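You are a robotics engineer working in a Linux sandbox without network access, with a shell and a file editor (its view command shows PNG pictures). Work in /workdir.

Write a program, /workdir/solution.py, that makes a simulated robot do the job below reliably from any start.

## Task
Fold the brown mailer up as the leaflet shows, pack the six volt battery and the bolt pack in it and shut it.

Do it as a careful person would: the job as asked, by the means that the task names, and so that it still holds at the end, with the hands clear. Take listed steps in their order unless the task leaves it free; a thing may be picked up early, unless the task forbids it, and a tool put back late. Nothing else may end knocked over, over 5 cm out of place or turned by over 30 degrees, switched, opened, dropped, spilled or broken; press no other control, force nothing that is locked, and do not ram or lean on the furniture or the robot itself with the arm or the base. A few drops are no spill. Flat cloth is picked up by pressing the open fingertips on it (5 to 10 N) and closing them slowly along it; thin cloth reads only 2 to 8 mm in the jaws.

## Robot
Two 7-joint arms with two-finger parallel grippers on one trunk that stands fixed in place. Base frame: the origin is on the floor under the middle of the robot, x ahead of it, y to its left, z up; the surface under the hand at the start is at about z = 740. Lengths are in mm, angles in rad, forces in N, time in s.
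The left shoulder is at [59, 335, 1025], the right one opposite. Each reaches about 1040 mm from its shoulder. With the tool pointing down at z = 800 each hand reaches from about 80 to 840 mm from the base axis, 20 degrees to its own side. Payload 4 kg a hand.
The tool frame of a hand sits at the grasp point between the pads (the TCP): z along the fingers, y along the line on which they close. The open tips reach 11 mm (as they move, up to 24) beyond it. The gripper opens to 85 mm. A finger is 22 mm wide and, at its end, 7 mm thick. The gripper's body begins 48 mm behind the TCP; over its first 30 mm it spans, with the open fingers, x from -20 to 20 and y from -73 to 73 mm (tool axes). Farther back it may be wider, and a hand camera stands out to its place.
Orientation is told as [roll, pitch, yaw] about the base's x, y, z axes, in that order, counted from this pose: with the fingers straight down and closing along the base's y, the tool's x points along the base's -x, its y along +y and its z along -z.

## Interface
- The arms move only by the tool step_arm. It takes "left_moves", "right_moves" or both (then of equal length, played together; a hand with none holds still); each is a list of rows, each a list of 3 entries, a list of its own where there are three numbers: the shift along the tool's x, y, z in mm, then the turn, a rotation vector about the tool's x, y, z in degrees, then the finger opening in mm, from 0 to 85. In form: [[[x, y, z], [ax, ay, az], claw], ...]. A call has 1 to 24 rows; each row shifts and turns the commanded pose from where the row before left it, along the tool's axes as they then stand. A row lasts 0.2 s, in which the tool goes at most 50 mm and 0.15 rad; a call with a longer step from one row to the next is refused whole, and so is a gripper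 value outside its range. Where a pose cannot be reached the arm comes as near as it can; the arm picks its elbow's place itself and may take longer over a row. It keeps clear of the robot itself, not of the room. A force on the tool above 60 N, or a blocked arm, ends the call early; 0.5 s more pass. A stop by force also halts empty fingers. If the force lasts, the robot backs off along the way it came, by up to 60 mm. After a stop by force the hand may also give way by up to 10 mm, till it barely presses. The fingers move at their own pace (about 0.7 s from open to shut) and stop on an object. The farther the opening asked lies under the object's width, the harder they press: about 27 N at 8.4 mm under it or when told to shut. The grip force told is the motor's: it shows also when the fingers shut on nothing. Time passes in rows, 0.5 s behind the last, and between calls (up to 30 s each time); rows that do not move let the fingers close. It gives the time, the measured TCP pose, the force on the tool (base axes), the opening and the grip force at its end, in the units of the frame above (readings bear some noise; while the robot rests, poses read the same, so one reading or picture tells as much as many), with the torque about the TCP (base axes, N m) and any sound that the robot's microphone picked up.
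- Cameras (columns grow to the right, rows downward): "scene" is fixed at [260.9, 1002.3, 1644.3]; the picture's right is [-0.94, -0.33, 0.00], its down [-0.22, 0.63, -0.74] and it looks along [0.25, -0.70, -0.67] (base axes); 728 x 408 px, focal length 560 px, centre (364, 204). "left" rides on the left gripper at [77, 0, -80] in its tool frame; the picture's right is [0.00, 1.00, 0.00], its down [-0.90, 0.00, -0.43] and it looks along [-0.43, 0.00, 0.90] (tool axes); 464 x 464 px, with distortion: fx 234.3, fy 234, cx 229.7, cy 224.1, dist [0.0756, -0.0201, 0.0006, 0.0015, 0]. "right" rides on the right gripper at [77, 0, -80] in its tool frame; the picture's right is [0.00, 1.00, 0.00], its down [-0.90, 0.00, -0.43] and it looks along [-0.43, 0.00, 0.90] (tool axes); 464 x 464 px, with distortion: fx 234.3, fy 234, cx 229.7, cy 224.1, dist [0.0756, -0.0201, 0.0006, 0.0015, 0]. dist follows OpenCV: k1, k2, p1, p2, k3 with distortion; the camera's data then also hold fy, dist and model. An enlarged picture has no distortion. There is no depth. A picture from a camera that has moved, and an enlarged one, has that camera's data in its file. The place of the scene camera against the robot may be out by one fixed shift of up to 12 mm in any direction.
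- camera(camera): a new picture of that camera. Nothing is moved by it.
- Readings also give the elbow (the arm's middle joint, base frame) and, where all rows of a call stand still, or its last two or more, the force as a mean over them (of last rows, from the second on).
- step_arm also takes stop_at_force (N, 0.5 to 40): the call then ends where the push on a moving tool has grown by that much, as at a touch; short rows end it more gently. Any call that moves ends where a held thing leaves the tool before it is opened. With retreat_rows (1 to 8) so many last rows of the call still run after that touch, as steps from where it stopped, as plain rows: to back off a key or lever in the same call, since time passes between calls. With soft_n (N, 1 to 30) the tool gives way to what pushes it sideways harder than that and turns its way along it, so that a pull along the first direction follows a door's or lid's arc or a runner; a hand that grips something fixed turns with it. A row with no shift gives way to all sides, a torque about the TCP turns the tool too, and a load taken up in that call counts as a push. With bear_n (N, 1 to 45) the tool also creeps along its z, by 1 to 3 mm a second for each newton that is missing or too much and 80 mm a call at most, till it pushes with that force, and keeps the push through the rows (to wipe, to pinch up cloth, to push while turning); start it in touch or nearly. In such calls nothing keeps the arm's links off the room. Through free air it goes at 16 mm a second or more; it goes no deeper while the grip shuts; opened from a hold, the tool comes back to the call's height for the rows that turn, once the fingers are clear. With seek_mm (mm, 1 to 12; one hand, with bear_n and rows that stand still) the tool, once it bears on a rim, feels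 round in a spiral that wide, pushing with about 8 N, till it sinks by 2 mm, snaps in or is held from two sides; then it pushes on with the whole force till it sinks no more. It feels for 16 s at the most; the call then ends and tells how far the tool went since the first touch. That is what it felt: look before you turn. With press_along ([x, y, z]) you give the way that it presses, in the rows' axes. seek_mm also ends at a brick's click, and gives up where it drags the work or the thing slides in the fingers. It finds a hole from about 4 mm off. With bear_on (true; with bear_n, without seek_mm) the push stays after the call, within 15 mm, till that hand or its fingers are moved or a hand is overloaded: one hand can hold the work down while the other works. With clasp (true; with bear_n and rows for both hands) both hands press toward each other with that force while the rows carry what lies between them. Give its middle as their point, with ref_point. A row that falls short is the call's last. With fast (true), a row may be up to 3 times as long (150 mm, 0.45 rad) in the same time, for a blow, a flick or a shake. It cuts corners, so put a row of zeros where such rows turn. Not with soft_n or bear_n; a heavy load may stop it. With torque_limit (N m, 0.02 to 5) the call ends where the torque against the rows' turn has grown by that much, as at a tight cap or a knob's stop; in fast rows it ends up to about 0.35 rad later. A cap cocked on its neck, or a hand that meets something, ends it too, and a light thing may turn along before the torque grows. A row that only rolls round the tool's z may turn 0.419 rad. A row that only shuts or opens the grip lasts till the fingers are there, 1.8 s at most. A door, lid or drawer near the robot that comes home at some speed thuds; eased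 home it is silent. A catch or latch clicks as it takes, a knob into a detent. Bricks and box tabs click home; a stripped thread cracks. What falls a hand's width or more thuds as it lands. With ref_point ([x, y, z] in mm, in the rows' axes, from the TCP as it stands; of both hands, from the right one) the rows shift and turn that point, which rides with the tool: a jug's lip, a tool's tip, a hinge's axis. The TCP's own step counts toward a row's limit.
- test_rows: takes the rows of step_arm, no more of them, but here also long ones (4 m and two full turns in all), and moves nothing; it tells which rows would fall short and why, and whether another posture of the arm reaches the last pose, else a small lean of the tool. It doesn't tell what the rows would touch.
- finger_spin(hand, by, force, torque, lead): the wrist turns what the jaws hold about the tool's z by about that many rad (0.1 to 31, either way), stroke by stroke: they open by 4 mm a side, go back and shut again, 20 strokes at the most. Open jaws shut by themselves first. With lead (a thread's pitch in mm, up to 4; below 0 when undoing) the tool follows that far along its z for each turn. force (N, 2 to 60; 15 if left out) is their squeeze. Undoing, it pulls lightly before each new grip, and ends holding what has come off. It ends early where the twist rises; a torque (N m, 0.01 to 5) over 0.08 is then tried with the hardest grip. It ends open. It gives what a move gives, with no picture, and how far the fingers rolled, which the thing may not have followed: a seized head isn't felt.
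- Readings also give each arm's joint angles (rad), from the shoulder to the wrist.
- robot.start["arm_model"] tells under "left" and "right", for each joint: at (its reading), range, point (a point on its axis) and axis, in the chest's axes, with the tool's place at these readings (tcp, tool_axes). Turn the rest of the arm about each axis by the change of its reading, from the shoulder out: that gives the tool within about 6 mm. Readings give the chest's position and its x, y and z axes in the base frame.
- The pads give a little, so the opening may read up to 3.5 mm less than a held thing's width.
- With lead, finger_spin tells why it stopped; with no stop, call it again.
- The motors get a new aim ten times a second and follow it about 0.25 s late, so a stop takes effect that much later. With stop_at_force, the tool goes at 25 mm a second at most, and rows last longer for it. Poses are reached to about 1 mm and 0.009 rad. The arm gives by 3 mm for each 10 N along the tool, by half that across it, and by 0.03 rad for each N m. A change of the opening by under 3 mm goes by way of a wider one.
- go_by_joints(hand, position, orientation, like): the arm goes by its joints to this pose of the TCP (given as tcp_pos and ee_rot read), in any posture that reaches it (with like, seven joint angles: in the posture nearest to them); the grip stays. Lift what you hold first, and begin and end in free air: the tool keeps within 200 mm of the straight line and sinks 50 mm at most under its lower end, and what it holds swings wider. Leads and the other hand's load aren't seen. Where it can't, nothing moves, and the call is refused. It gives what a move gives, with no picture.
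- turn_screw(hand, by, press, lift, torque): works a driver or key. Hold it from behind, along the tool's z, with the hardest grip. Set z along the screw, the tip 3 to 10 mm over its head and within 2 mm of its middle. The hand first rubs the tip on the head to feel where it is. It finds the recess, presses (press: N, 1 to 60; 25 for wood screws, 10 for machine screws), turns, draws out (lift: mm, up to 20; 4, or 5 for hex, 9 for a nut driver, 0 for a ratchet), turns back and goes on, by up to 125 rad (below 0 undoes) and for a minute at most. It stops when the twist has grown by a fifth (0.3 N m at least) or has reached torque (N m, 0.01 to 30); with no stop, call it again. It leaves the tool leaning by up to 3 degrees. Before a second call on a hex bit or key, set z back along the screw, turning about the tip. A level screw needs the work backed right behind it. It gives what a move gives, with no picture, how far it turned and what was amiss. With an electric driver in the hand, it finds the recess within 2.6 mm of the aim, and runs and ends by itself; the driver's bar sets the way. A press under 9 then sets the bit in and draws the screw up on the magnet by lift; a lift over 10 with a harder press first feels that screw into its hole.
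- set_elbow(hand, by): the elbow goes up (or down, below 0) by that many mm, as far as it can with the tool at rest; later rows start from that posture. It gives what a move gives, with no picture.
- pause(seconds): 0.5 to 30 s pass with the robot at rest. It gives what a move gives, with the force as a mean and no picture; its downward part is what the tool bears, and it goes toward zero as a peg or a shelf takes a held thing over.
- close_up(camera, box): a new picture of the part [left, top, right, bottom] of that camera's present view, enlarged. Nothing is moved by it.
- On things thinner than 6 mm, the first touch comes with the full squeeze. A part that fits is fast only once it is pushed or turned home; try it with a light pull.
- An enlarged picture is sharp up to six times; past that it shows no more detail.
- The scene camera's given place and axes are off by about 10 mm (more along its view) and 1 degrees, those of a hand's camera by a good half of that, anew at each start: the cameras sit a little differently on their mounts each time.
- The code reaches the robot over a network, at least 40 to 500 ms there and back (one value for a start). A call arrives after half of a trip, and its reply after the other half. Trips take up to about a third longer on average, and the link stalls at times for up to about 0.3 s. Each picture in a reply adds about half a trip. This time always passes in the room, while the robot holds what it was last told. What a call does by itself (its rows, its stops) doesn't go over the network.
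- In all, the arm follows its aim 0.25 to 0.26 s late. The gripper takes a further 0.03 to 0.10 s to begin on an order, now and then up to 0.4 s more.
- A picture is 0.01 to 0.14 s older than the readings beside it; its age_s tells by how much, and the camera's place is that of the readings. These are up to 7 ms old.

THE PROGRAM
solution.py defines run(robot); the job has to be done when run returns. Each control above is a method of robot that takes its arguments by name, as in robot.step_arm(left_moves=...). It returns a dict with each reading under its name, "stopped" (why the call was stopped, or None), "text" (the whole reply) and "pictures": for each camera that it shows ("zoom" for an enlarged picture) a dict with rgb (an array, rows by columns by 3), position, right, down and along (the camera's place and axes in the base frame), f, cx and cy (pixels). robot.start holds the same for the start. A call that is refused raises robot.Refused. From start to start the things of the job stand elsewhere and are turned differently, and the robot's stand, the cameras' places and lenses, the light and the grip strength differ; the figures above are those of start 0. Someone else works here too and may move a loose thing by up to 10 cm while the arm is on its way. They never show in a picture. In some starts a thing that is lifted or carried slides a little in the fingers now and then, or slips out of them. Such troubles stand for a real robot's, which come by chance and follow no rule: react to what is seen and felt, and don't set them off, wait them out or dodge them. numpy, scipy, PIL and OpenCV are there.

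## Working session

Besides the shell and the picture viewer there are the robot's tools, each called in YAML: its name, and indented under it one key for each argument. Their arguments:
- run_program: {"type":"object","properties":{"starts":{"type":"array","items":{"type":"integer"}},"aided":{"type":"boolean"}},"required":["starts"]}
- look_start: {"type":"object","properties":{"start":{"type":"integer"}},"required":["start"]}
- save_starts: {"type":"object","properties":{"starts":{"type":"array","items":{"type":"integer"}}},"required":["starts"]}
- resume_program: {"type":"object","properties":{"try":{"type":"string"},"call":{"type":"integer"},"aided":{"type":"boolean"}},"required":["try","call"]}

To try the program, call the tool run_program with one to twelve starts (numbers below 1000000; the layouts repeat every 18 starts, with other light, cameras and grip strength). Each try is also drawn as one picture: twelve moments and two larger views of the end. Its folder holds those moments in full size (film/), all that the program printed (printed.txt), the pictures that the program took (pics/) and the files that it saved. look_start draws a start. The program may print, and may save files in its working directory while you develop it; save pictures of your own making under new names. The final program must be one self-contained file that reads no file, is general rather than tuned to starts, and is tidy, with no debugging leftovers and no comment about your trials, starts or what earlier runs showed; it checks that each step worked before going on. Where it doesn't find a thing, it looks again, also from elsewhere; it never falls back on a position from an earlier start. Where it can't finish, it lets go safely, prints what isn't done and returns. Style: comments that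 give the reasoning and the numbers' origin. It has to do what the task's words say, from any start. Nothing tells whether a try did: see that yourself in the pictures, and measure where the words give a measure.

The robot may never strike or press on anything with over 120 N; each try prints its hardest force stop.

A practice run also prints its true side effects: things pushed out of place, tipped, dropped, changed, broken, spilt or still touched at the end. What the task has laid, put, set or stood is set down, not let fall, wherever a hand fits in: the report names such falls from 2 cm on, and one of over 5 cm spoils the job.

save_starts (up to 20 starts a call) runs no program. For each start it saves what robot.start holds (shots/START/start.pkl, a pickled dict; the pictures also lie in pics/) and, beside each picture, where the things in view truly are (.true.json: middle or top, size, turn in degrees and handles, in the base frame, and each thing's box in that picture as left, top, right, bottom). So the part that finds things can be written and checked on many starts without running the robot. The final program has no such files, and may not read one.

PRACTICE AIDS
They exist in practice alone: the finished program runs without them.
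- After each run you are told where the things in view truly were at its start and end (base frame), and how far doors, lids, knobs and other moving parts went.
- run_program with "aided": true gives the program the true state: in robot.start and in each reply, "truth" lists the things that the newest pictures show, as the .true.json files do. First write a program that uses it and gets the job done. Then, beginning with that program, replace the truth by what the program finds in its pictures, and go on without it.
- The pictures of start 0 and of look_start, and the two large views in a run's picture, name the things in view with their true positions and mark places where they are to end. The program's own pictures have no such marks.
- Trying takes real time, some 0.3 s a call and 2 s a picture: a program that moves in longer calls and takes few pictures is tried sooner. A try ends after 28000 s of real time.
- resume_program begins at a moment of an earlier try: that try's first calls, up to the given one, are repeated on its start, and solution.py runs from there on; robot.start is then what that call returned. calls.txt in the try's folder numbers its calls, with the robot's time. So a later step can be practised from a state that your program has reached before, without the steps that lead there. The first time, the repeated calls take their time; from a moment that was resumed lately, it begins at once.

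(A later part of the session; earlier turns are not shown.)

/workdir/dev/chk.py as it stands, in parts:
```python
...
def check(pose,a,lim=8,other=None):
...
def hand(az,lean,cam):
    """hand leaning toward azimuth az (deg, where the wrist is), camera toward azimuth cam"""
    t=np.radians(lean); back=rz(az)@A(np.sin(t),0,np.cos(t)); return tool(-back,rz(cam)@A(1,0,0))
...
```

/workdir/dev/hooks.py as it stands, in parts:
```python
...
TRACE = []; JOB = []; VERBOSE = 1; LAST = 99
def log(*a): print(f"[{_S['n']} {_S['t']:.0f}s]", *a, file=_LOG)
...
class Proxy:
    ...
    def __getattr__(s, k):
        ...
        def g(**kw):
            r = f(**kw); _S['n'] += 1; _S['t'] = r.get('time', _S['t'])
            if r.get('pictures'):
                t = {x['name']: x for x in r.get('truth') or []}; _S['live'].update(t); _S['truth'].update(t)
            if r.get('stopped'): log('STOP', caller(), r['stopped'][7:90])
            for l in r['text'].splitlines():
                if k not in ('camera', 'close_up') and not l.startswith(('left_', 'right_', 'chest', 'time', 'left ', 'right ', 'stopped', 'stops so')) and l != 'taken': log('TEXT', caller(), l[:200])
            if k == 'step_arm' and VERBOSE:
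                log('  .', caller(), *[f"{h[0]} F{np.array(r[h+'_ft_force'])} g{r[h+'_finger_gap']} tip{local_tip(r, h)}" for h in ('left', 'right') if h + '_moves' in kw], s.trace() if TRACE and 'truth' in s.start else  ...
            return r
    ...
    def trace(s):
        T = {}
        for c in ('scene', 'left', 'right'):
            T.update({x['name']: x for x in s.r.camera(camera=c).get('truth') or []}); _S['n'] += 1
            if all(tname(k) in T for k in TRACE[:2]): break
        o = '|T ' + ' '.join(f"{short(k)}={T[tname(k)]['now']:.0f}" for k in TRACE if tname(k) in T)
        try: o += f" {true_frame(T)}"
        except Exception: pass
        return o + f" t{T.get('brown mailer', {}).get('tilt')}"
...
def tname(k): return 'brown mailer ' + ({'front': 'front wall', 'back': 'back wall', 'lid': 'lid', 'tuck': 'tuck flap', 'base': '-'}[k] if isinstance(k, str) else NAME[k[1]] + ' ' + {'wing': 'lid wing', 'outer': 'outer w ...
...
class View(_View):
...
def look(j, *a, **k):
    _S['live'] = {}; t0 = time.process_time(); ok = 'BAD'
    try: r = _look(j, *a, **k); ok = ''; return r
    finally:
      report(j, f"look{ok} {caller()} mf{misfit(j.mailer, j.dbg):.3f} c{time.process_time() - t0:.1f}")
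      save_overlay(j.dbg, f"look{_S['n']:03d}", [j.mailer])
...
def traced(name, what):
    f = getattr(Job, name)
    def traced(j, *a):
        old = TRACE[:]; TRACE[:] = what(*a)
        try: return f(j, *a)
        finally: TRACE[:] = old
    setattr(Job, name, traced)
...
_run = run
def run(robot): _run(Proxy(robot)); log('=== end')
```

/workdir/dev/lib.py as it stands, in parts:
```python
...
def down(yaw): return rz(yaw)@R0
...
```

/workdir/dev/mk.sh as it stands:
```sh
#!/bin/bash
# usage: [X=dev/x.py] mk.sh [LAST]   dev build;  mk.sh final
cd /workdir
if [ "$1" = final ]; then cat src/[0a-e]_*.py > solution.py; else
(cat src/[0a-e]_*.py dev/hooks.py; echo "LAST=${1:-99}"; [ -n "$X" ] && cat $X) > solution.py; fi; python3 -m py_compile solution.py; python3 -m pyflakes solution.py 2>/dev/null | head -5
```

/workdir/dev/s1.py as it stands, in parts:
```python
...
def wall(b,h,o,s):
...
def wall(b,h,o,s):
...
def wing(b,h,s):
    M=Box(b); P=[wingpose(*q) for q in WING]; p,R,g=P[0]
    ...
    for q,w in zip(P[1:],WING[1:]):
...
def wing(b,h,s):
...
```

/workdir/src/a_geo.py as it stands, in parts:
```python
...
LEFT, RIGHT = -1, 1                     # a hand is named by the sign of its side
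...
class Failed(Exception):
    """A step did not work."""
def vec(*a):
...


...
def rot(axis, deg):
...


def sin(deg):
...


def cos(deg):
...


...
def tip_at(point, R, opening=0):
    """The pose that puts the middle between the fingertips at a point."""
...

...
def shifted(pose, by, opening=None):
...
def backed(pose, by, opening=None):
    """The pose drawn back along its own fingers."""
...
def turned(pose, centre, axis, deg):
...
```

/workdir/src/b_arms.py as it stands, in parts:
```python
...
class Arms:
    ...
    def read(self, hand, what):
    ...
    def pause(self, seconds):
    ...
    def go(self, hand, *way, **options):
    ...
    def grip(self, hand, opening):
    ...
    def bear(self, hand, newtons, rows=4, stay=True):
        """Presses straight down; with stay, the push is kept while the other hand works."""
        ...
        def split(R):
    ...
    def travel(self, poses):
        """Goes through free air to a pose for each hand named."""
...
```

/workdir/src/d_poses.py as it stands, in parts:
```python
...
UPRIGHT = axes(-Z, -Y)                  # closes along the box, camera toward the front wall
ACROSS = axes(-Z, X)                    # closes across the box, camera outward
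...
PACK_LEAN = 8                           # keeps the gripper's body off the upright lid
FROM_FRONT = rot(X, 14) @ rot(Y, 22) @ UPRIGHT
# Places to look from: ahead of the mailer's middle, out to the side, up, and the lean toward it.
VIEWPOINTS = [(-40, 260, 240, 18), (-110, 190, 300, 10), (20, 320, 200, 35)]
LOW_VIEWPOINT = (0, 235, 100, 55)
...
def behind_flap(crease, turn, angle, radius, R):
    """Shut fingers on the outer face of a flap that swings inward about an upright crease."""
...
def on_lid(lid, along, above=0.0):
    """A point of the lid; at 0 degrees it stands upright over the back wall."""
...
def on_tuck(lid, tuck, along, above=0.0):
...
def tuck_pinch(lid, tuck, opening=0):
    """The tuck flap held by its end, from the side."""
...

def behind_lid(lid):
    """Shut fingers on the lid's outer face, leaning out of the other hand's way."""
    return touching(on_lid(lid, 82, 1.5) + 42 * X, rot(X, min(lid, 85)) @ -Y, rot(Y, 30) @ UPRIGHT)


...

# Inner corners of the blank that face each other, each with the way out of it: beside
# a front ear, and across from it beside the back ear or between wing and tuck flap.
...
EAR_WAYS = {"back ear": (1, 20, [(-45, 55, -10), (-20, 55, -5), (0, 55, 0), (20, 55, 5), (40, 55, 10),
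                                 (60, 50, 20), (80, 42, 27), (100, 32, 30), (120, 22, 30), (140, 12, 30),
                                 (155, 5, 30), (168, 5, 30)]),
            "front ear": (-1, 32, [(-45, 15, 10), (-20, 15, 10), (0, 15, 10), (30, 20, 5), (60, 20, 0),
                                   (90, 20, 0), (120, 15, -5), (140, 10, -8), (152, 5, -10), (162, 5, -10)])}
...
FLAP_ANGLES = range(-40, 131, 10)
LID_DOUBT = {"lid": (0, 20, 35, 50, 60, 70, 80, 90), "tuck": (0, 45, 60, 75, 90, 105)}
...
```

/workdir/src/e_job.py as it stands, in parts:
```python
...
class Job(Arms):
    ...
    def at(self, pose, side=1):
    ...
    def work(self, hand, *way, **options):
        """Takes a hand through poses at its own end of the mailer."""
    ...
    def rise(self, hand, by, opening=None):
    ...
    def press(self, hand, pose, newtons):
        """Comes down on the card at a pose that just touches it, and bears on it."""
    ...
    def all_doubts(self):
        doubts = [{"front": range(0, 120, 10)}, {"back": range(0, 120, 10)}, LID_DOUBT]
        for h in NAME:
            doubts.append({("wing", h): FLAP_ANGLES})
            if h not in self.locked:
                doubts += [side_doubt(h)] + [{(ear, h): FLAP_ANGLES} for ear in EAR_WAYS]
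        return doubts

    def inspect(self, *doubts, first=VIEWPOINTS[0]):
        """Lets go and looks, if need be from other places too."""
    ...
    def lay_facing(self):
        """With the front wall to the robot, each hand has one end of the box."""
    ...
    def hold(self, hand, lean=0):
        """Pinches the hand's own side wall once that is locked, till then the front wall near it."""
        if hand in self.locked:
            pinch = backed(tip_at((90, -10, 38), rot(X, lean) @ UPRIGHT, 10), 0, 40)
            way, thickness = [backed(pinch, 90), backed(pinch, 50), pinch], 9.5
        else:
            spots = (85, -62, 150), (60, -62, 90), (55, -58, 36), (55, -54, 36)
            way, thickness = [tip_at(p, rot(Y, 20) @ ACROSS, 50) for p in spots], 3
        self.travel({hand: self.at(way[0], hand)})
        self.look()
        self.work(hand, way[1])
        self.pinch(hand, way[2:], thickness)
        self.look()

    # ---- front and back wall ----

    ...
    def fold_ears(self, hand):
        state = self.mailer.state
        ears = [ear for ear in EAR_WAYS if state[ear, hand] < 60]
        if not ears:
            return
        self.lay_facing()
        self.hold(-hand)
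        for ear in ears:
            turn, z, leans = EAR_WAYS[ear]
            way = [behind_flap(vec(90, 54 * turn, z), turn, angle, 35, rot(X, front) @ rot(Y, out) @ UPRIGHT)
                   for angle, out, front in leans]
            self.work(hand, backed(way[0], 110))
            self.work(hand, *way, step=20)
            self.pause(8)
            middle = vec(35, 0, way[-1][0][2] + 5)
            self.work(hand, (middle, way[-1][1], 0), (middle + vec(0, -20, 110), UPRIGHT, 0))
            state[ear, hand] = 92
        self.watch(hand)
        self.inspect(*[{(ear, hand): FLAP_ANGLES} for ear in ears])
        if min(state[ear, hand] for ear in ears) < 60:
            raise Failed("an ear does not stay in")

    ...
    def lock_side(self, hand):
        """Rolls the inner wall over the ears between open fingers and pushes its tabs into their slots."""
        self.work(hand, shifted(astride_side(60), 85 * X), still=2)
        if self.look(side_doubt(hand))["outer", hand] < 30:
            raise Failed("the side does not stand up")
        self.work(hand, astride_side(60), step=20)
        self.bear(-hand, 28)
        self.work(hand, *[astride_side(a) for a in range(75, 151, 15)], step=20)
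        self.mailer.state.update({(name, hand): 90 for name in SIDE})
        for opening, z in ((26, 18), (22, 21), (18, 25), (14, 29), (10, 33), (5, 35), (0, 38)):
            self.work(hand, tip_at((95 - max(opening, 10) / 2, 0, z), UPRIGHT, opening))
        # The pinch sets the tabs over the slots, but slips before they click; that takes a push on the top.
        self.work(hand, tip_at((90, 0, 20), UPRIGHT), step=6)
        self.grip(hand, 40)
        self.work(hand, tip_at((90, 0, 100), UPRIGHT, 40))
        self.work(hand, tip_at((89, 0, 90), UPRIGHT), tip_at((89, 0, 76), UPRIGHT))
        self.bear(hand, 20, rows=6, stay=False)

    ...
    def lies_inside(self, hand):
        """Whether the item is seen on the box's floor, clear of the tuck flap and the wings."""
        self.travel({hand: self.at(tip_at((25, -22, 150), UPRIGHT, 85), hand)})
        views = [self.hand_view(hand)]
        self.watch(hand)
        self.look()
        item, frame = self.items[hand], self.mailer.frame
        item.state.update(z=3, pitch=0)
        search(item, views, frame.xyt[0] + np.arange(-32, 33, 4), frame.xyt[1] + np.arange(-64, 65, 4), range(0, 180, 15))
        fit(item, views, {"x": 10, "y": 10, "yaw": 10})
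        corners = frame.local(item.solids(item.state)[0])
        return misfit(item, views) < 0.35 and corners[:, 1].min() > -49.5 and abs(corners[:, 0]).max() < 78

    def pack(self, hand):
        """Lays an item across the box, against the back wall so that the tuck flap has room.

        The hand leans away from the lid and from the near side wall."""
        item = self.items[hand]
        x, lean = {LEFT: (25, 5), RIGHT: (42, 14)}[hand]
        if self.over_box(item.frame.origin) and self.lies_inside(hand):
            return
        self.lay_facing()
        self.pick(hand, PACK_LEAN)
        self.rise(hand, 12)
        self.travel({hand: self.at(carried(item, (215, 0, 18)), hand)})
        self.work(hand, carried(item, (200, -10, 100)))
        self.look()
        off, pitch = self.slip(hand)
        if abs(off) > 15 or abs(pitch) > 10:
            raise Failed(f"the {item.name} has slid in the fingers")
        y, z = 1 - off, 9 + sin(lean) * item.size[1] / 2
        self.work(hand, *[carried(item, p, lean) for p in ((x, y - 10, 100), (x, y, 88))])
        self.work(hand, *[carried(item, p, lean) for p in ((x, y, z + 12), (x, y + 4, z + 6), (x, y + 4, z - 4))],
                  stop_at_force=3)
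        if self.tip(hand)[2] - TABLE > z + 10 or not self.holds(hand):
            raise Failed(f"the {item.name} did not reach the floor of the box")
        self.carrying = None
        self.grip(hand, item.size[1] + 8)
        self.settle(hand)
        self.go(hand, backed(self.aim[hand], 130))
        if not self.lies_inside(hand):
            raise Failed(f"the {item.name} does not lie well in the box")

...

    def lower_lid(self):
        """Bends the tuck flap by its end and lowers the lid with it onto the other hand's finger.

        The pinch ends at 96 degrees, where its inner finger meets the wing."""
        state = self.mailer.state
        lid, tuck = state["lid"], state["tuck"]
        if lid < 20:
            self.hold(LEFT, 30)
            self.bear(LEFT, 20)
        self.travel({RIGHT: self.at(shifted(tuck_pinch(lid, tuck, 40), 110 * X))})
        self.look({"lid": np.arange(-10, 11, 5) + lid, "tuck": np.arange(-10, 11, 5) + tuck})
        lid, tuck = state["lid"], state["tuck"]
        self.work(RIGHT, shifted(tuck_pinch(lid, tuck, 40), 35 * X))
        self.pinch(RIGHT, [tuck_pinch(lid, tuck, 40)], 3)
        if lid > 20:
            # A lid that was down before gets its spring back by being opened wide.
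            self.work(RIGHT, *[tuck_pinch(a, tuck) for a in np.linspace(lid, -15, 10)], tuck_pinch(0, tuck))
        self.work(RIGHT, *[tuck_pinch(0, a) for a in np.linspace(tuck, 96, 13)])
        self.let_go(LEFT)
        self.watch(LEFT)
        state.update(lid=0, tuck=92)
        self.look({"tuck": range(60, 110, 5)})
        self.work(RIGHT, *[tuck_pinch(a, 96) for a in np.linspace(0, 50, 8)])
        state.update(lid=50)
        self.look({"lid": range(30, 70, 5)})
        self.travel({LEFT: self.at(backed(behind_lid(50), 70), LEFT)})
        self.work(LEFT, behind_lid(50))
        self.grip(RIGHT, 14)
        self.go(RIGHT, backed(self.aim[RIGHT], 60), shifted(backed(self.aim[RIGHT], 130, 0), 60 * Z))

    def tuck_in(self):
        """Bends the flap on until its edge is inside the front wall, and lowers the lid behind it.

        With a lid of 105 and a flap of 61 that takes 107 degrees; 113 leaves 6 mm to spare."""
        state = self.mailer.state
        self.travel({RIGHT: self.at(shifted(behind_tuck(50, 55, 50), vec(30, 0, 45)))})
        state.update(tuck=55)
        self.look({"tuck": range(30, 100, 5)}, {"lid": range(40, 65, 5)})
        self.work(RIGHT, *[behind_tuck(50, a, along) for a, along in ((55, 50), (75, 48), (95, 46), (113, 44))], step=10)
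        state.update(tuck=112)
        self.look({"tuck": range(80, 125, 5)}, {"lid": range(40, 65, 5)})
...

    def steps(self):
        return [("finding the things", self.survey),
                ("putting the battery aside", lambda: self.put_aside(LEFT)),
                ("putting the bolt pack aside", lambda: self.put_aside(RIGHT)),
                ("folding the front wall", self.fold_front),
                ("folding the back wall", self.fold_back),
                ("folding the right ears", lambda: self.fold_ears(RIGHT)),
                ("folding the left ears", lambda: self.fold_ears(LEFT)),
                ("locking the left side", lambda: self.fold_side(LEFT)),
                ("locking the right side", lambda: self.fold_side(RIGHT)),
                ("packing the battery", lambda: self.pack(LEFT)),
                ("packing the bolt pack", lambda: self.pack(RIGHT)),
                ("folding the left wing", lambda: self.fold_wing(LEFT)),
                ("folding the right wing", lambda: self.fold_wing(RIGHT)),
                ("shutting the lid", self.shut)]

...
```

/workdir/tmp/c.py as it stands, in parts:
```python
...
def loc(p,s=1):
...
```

```bash
cd /workdir; cp -r src src_v2; python3 - <<'E'
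import re
p='src/d_poses.py'; s=open(p).read()
a=s.index('def behind_lid(lid):'); b=s.index('# Inner corners of the blank')
s=s[:a]+'''def astride_lid(lid, tuck, slack=0):
    """Open fingers with one tip on the lid and one on the tuck flap."""
    back, front = on_lid(lid, 60, 1.5), on_tuck(lid, tuck, 38, 1.5)
    _, y, z = span = back - front
    R = rot(X, np.degrees(np.arctan2(z, y))) @ ACROSS
    return tip_at((back + front) / 2 + 10 * X, R, np.linalg.norm(span) + slack)


def closing_lid(lid, opening):
    """Open fingers with the rear tip on the lid and the other in the air before it."""
    return tip_at(on_lid(lid, 64, 1.5) + vec(10, -opening / 2, opening / 20), rot(X, -6) @ ACROSS, opening)


'''+s[b:]
s=s.replace('''FROM_FRONT = rot(X, 14) @ rot(Y, 22) @ UPRIGHT
''','''ON_RIM = tip_at((98.5, 15, 70), rot(Y, 15) @ ACROSS)        # on the side wall, out of the lid's way
''')
open(p,'w').write(s)

p='src/e_job.py'; s=open(p).read()
s=s.replace('''        self.pinch(hand, way[2:], thickness)
        self.look()
''','''        self.pinch(hand, way[2:], thickness)
        self.mailer.state.update(front=90)
        self.look()
''')
s=s.replace('''            self.work(hand, backed(way[0], 110))
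            self.work(hand, *way, step=20)
            self.pause(8)
''','''            # The finger comes in wide of the ear's end, which swings out with ear and wall.
            wide = turn * Y * max(5, 50 * sin(-state[ear, hand]) + 45 * cos(state[ear.split()[0]]) - 10)
            self.work(hand, shifted(backed(way[0], 110), wide), shifted(way[0], wide))
            self.work(hand, *way, step=20)
            self.pause(8)
''')
s=s.replace('''        for opening, z in ((26, 18), (22, 21), (18, 25), (14, 29), (10, 33), (5, 35), (0, 38)):
            self.work(hand, tip_at((95 - max(opening, 10) / 2, 0, z), UPRIGHT, opening))
        # The pinch sets the tabs over the slots, but slips before they click; that takes a push on the top.
        self.work(hand, tip_at((90, 0, 20), UPRIGHT), step=6)
''','''        for opening, z in ((26, 18), (22, 21), (18, 25), (14, 28)):
            pinch = tip_at((95 - opening / 2, 0, z), UPRIGHT, opening)
            self.work(hand, pinch)
        # Shutting fingers would whisk the tabs past the slots. Rocked about the outer pad's
        # upper end instead, they slide them there slowly enough to drop in.
        self.work(hand, *[shifted(turned(pinch, vec(95, 0, 64), Y, -a), -a / 4 * Z) for a in range(13)])
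        self.work(hand, tip_at((90, 0, 28), UPRIGHT), still=2)
        # The pinch slips before the tabs click; that takes a push on the top.
        self.work(hand, tip_at((90, 0, 16), UPRIGHT), step=6)
''')
s=s.replace('''        self.travel({hand: self.at(tip_at((25, -22, 150), UPRIGHT, 85), hand)})
''','''        # From here, over the lid, the camera looks down the inside of the front wall.
        self.work(hand, tip_at((25, -25, 260), UPRIGHT, 85), tip_at((25, 40, 260), UPRIGHT, 85))
''')
s=s.replace("(x, y + 4, z + 6), (x, y + 4, z - 4))","(x, y + 7, z + 6), (x, y + 7, z - 4))")
s=s.replace('''            doubts.append({("wing", h): FLAP_ANGLES})
''','''            if self.mailer.state["wing", h] < 75 or self.mailer.state["lid"] < 15:
                doubts.append({("wing", h): FLAP_ANGLES})
''')
a=s.index('    def lower_lid(self):'); b=s.index('    def steps(self):')
s=s[:a]+'''    def lower_lid(self):
        """Bends the tuck flap by its end, lowers the lid with it and hands both to the left hand.

        The pinch ends at 96 degrees, where its inner finger meets the wing."""
        state = self.mailer.state
        self.travel({RIGHT: self.at(shifted(tuck_pinch(state["lid"], state["tuck"], 40), 110 * X))})
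        self.look({crease: np.arange(-10, 11, 5) + state[crease] for crease in ("lid", "tuck")})
        start = vec(state["lid"], state["tuck"])
        self.work(RIGHT, shifted(tuck_pinch(*start, 40), 35 * X))
        self.pinch(RIGHT, [tuck_pinch(*start, 40)], 3)
        self.work(RIGHT, *[tuck_pinch(*angles) for angles in np.linspace(start, (50, 96), 20)])
        state.update(lid=50, tuck=94)
        self.look({"lid": range(30, 70, 5)})
        self.travel({LEFT: self.at(shifted(astride_lid(50, 94, 16), 110 * Z), LEFT)})
        self.work(LEFT, astride_lid(50, 94, 16))
        self.work(LEFT, astride_lid(50, 94))
        self.grip(RIGHT, 14)
        self.go(RIGHT, backed(self.aim[RIGHT], 60), shifted(backed(self.aim[RIGHT], 130, 0), 50 * Z))

    def tuck_in(self):
        """Squeezes the flap on until its edge is inside the front wall, and lowers the lid behind it.

        With a lid of 105 and a flap of 61 that takes 107 degrees. The push is more than
        the box's friction on the table, so the right hand holds it down."""
        self.travel({RIGHT: self.at(shifted(ON_RIM, vec(90, 0, 90)))})
        self.look({"lid": range(40, 70, 5), "tuck": range(60, 110, 10)})
        self.press(RIGHT, self.at(ON_RIM), 25)
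        self.look()
        self.work(LEFT, astride_lid(50, 102))
        self.work(LEFT, astride_lid(50, 116), still=2)
        for lid in range(53, 69, 3):
            self.work(LEFT, astride_lid(lid, 116))
        self.mailer.state.update(lid=68, tuck=105)

    def tucked(self):
        """Outside the box the flap springs out far, so its edge tells."""
        _, y, z = on_tuck(self.mailer.state["lid"], self.mailer.state["tuck"], 61)
        return y > -68 and z < 68

    def shut(self):
        state, opening = self.mailer.state, astride_lid(50, 116)[2]
        if state["lid"] < 20:
            self.lay_facing()
        if self.tucked():
            self.travel({LEFT: self.at(shifted(closing_lid(state["lid"], opening), 70 * Z), LEFT)})
        else:
            self.lower_lid()
            self.tuck_in()
        for lid in np.linspace(min(state["lid"], 88), 90, 6):
            self.work(LEFT, closing_lid(lid, opening), step=8)
        self.bear(LEFT, 8, rows=6)
        # Held down for a while, the lid's crease loses some of its spring.
        self.pause(20)
        self.rise(LEFT, 8)
        self.pause(5)
        state.update(lid=90, tuck=90)
        # Only from low down does a lid that stands ajar show over the side walls.
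        if self.inspect(LID_DOUBT, first=LOW_VIEWPOINT)["lid"] < 84:
            raise Failed("the lid does not stay shut")

'''+s[b:]
open(p,'w').write(s)

p='dev/hooks.py'; s=open(p).read()
s=s.replace("""{T[tname(k)]['now']:.0f}" for k in TRACE""","""{T[tname(k)]['now']:.1f}" for k in TRACE""")
s=s.replace("if k == 'step_arm' and VERBOSE:","if k in ('step_arm', 'pause') and VERBOSE and (k == 'step_arm' or TRACE):")
s=s.replace("def run(robot): _run(Proxy(robot)); log('=== end')","""def run(robot):
    p = Proxy(robot); _run(p)
    if 'truth' in robot.start:
        TRACE[:] = ['lid', 'tuck', 'front', 'back']; p.pause(seconds=20)
    log('=== end')""")
open(p,'w').write(s)
E
cat > dev/x.py <<'E'
traced('shut', lambda: ['lid','tuck',('wing',-1),('wing',1),'front','back'])
traced('lock_side', lambda h: [(n,h) for n in ('top','inner','outer')])
E
sed -n '1,/^#---/p' tmp/c.py > tmp/c0.py; cat tmp/c0.py - > tmp/c.py <<'E'
for lid,t in((50,94),(50,102),(50,116),(59,116),(68,116)):
    a=dict(base,lid=lid,tuck=t); L=loc(astride_lid(lid,t),-1); R=loc(ON_RIM)
    print(lid,t,round(L[2],1),'| L',chk.check(L,a,6,R),'| R',chk.check(R,a,8))
g=astride_lid(50,116)[2]
for lid,t in((68,104),(78,98),(90,89)):
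    a=dict(base,lid=lid,tuck=t); L=loc(closing_lid(lid,g),-1); R=loc(ON_RIM)
    print(lid,t,'| L',chk.check(L,a,6,R),'| R',chk.check(R,a,8))
print(chk.check(loc(astride_lid(50,94,16),-1),dict(base,lid=50,tuck=94),8,loc(tuck_pinch(50,96))))
pinch=tip_at((88,0,28),UPRIGHT,14); P=loc(shifted(turned(pinch,vec(95,0,64),Y,-12),-3*Z))
print(chk.check(P,dict(base,llw=0,rlw=0),8,loc(backed(tip_at((90,-10,38),UPRIGHT,10),0,10),-1)))
print(chk.check(P,dict(base,llw=0,rlw=0),0,loc(tip_at((55,-54,36),rot(Y,20)@ACROSS,3),-1)))
for ear,(turn,z,leans) in EAR_WAYS.items():
  for B,e in((78,-21),(82,-46),(90,-8)):
    angle,out,front=leans[0]; w=behind_flap(vec(90,54*turn,z),turn,angle,35,rot(X,front)@rot(Y,out)@UPRIGHT)
    wide=turn*Y*max(5,50*sin(-e)+45*cos(B)-10); a=dict(B=B if turn>0 else 90,F=90 if turn>0 else B,rbe=e,rfe=e)
    print(ear,B,e,[chk.check(loc(shifted(backed(w,d),wide)),a,6) for d in(60,40,20,0)], chk.check(loc(w),a,4))
E
python3 tmp/c.py
```

```text
50 94 59.0 | L pad+/lid=0.0 pad-/tuck=0.0 other=32 | R link+/lid=6.7 pad+/rlw=5.2 link+/rlw=6.8 pad-/rlw=5.0 pad+/row=1.6 pad-/row=1.6 pad+/rwt=0.4 pad-/rwt=0.4 pad+/riw=3.3 pad-/riw=3.3
50 102 54.8 | L pad+/lid=0.1 pad-/tuck=0.1 other=33 | R link+/lid=6.7 pad+/rlw=5.2 link+/rlw=6.8 pad-/rlw=5.0 pad+/row=1.6 pad-/row=1.6 pad+/rwt=0.4 pad-/rwt=0.4 pad+/riw=3.3 pad-/riw=3.3
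50 116 46.9 | L pad+/lid=0.0 pad-/tuck=0.0 other=33 | R link+/lid=6.7 pad+/rlw=5.2 link+/rlw=6.8 pad-/rlw=5.0 pad+/row=1.6 pad-/row=1.6 pad+/rwt=0.4 pad-/rwt=0.4 pad+/riw=3.3 pad-/riw=3.3
59 116 46.9 | L pad+/lid=0.0 pad-/tuck=0.0 other=36 | R pad+/rlw=5.0 pad-/rlw=4.8 pad+/row=1.6 pad-/row=1.6 pad+/rwt=0.4 pad-/rwt=0.4 pad+/riw=3.3 pad-/riw=3.3
68 116 46.9 | L pad-/F=2.4 pad+/lid=0.0 pad-/tuck=0.0 other=46 | R pad+/lid=7.5 pad-/lid=6.7 pad+/rlw=4.8 pad-/rlw=4.7 pad+/row=1.6 pad-/row=1.6 pad+/rwt=0.4 pad-/rwt=0.4 pad+/riw=3.3 pad-/riw=3.3
68 104 | L pad+/lid=0.0 pad-/tuck=5.4 other=29 | R pad+/lid=7.5 pad-/lid=6.7 pad+/rlw=4.8 pad-/rlw=4.7 pad+/row=1.6 pad-/row=1.6 pad+/rwt=0.4 pad-/rwt=0.4 pad+/riw=3.3 pad-/riw=3.3
78 98 | L pad+/lid=0.0 pad-/tuck=4.6 other=27 | R pad+/lid=5.6 pad-/lid=5.2 pad+/rlw=4.5 pad-/rlw=4.5 pad+/row=1.6 pad-/row=1.6 pad+/rwt=0.4 pad-/rwt=0.4 pad+/riw=3.3 pad-/riw=3.3
90 89 | L pad+/lid=0.0 other=27 | R pad+/lid=5.2 pad-/lid=5.2 pad+/rlw=6.2 pad-/rlw=6.2 pad+/row=1.6 pad-/row=1.6 pad+/rwt=0.4 pad-/rwt=0.4 pad+/riw=3.3 pad-/riw=3.3
pad+/lid=5.3 pad-/tuck=6.3 other=57
block/lid=0.0 pad+/rfe=0.0 pad-/rfe=4.7 link-/rfe=7.5 pad+/rbe=0.0 pad-/rbe=4.7 link-/rbe=7.5 block/rlw=0.0 pad+/row=3.0 pad-/row=0.0 link-/row=0.3 pad-/rwt=5.7 link-/rwt=1.7 pad+/riw=0.0 link+/riw=7.1 pad-/riw=6.8 link-/riw=7.1 other=25
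other=62
back ear 78 -21 ['', '', '', ''] pad+/rbe=0.0 link+/rbe=0.4 pad-/rbe=0.0 link-/rbe=3.4
back ear 82 -46 ['', '', '', ''] pad+/rbe=0.0 pad-/rbe=0.0
back ear 90 -8 ['', '', '', ''] 
front ear 78 -21 ['', '', '', ''] pad-/rfe=3.4
front ear 82 -46 ['', '', '', ''] pad+/rfe=0.0 pad-/rfe=0.0
front ear 90 -8 ['', '', '', ''] 
```

```bash
cd /workdir; python3 - <<'E'
p='src/d_poses.py'; s=open(p).read()
s=s.replace("(back + front) / 2 + 10 * X","(back + front) / 2 + 18 * X").replace("vec(10, -opening / 2, opening / 20)","vec(18, -opening / 2, opening / 20)")
open(p,'w').write(s)
p='src/e_job.py'; s=open(p).read()
s=s.replace("pinch = tip_at((95 - opening / 2, 0, z)","pinch = tip_at((95 - opening / 2, -5, z)").replace("tip_at((90, 0, 28), UPRIGHT), still=2","tip_at((90, -5, 28), UPRIGHT), still=2").replace("tip_at((90, 0, 16), UPRIGHT)","tip_at((90, -5, 16), UPRIGHT)")
open(p,'w').write(s)
E
X=dev/x.py dev/mk.sh
```

```text
(no output)
```

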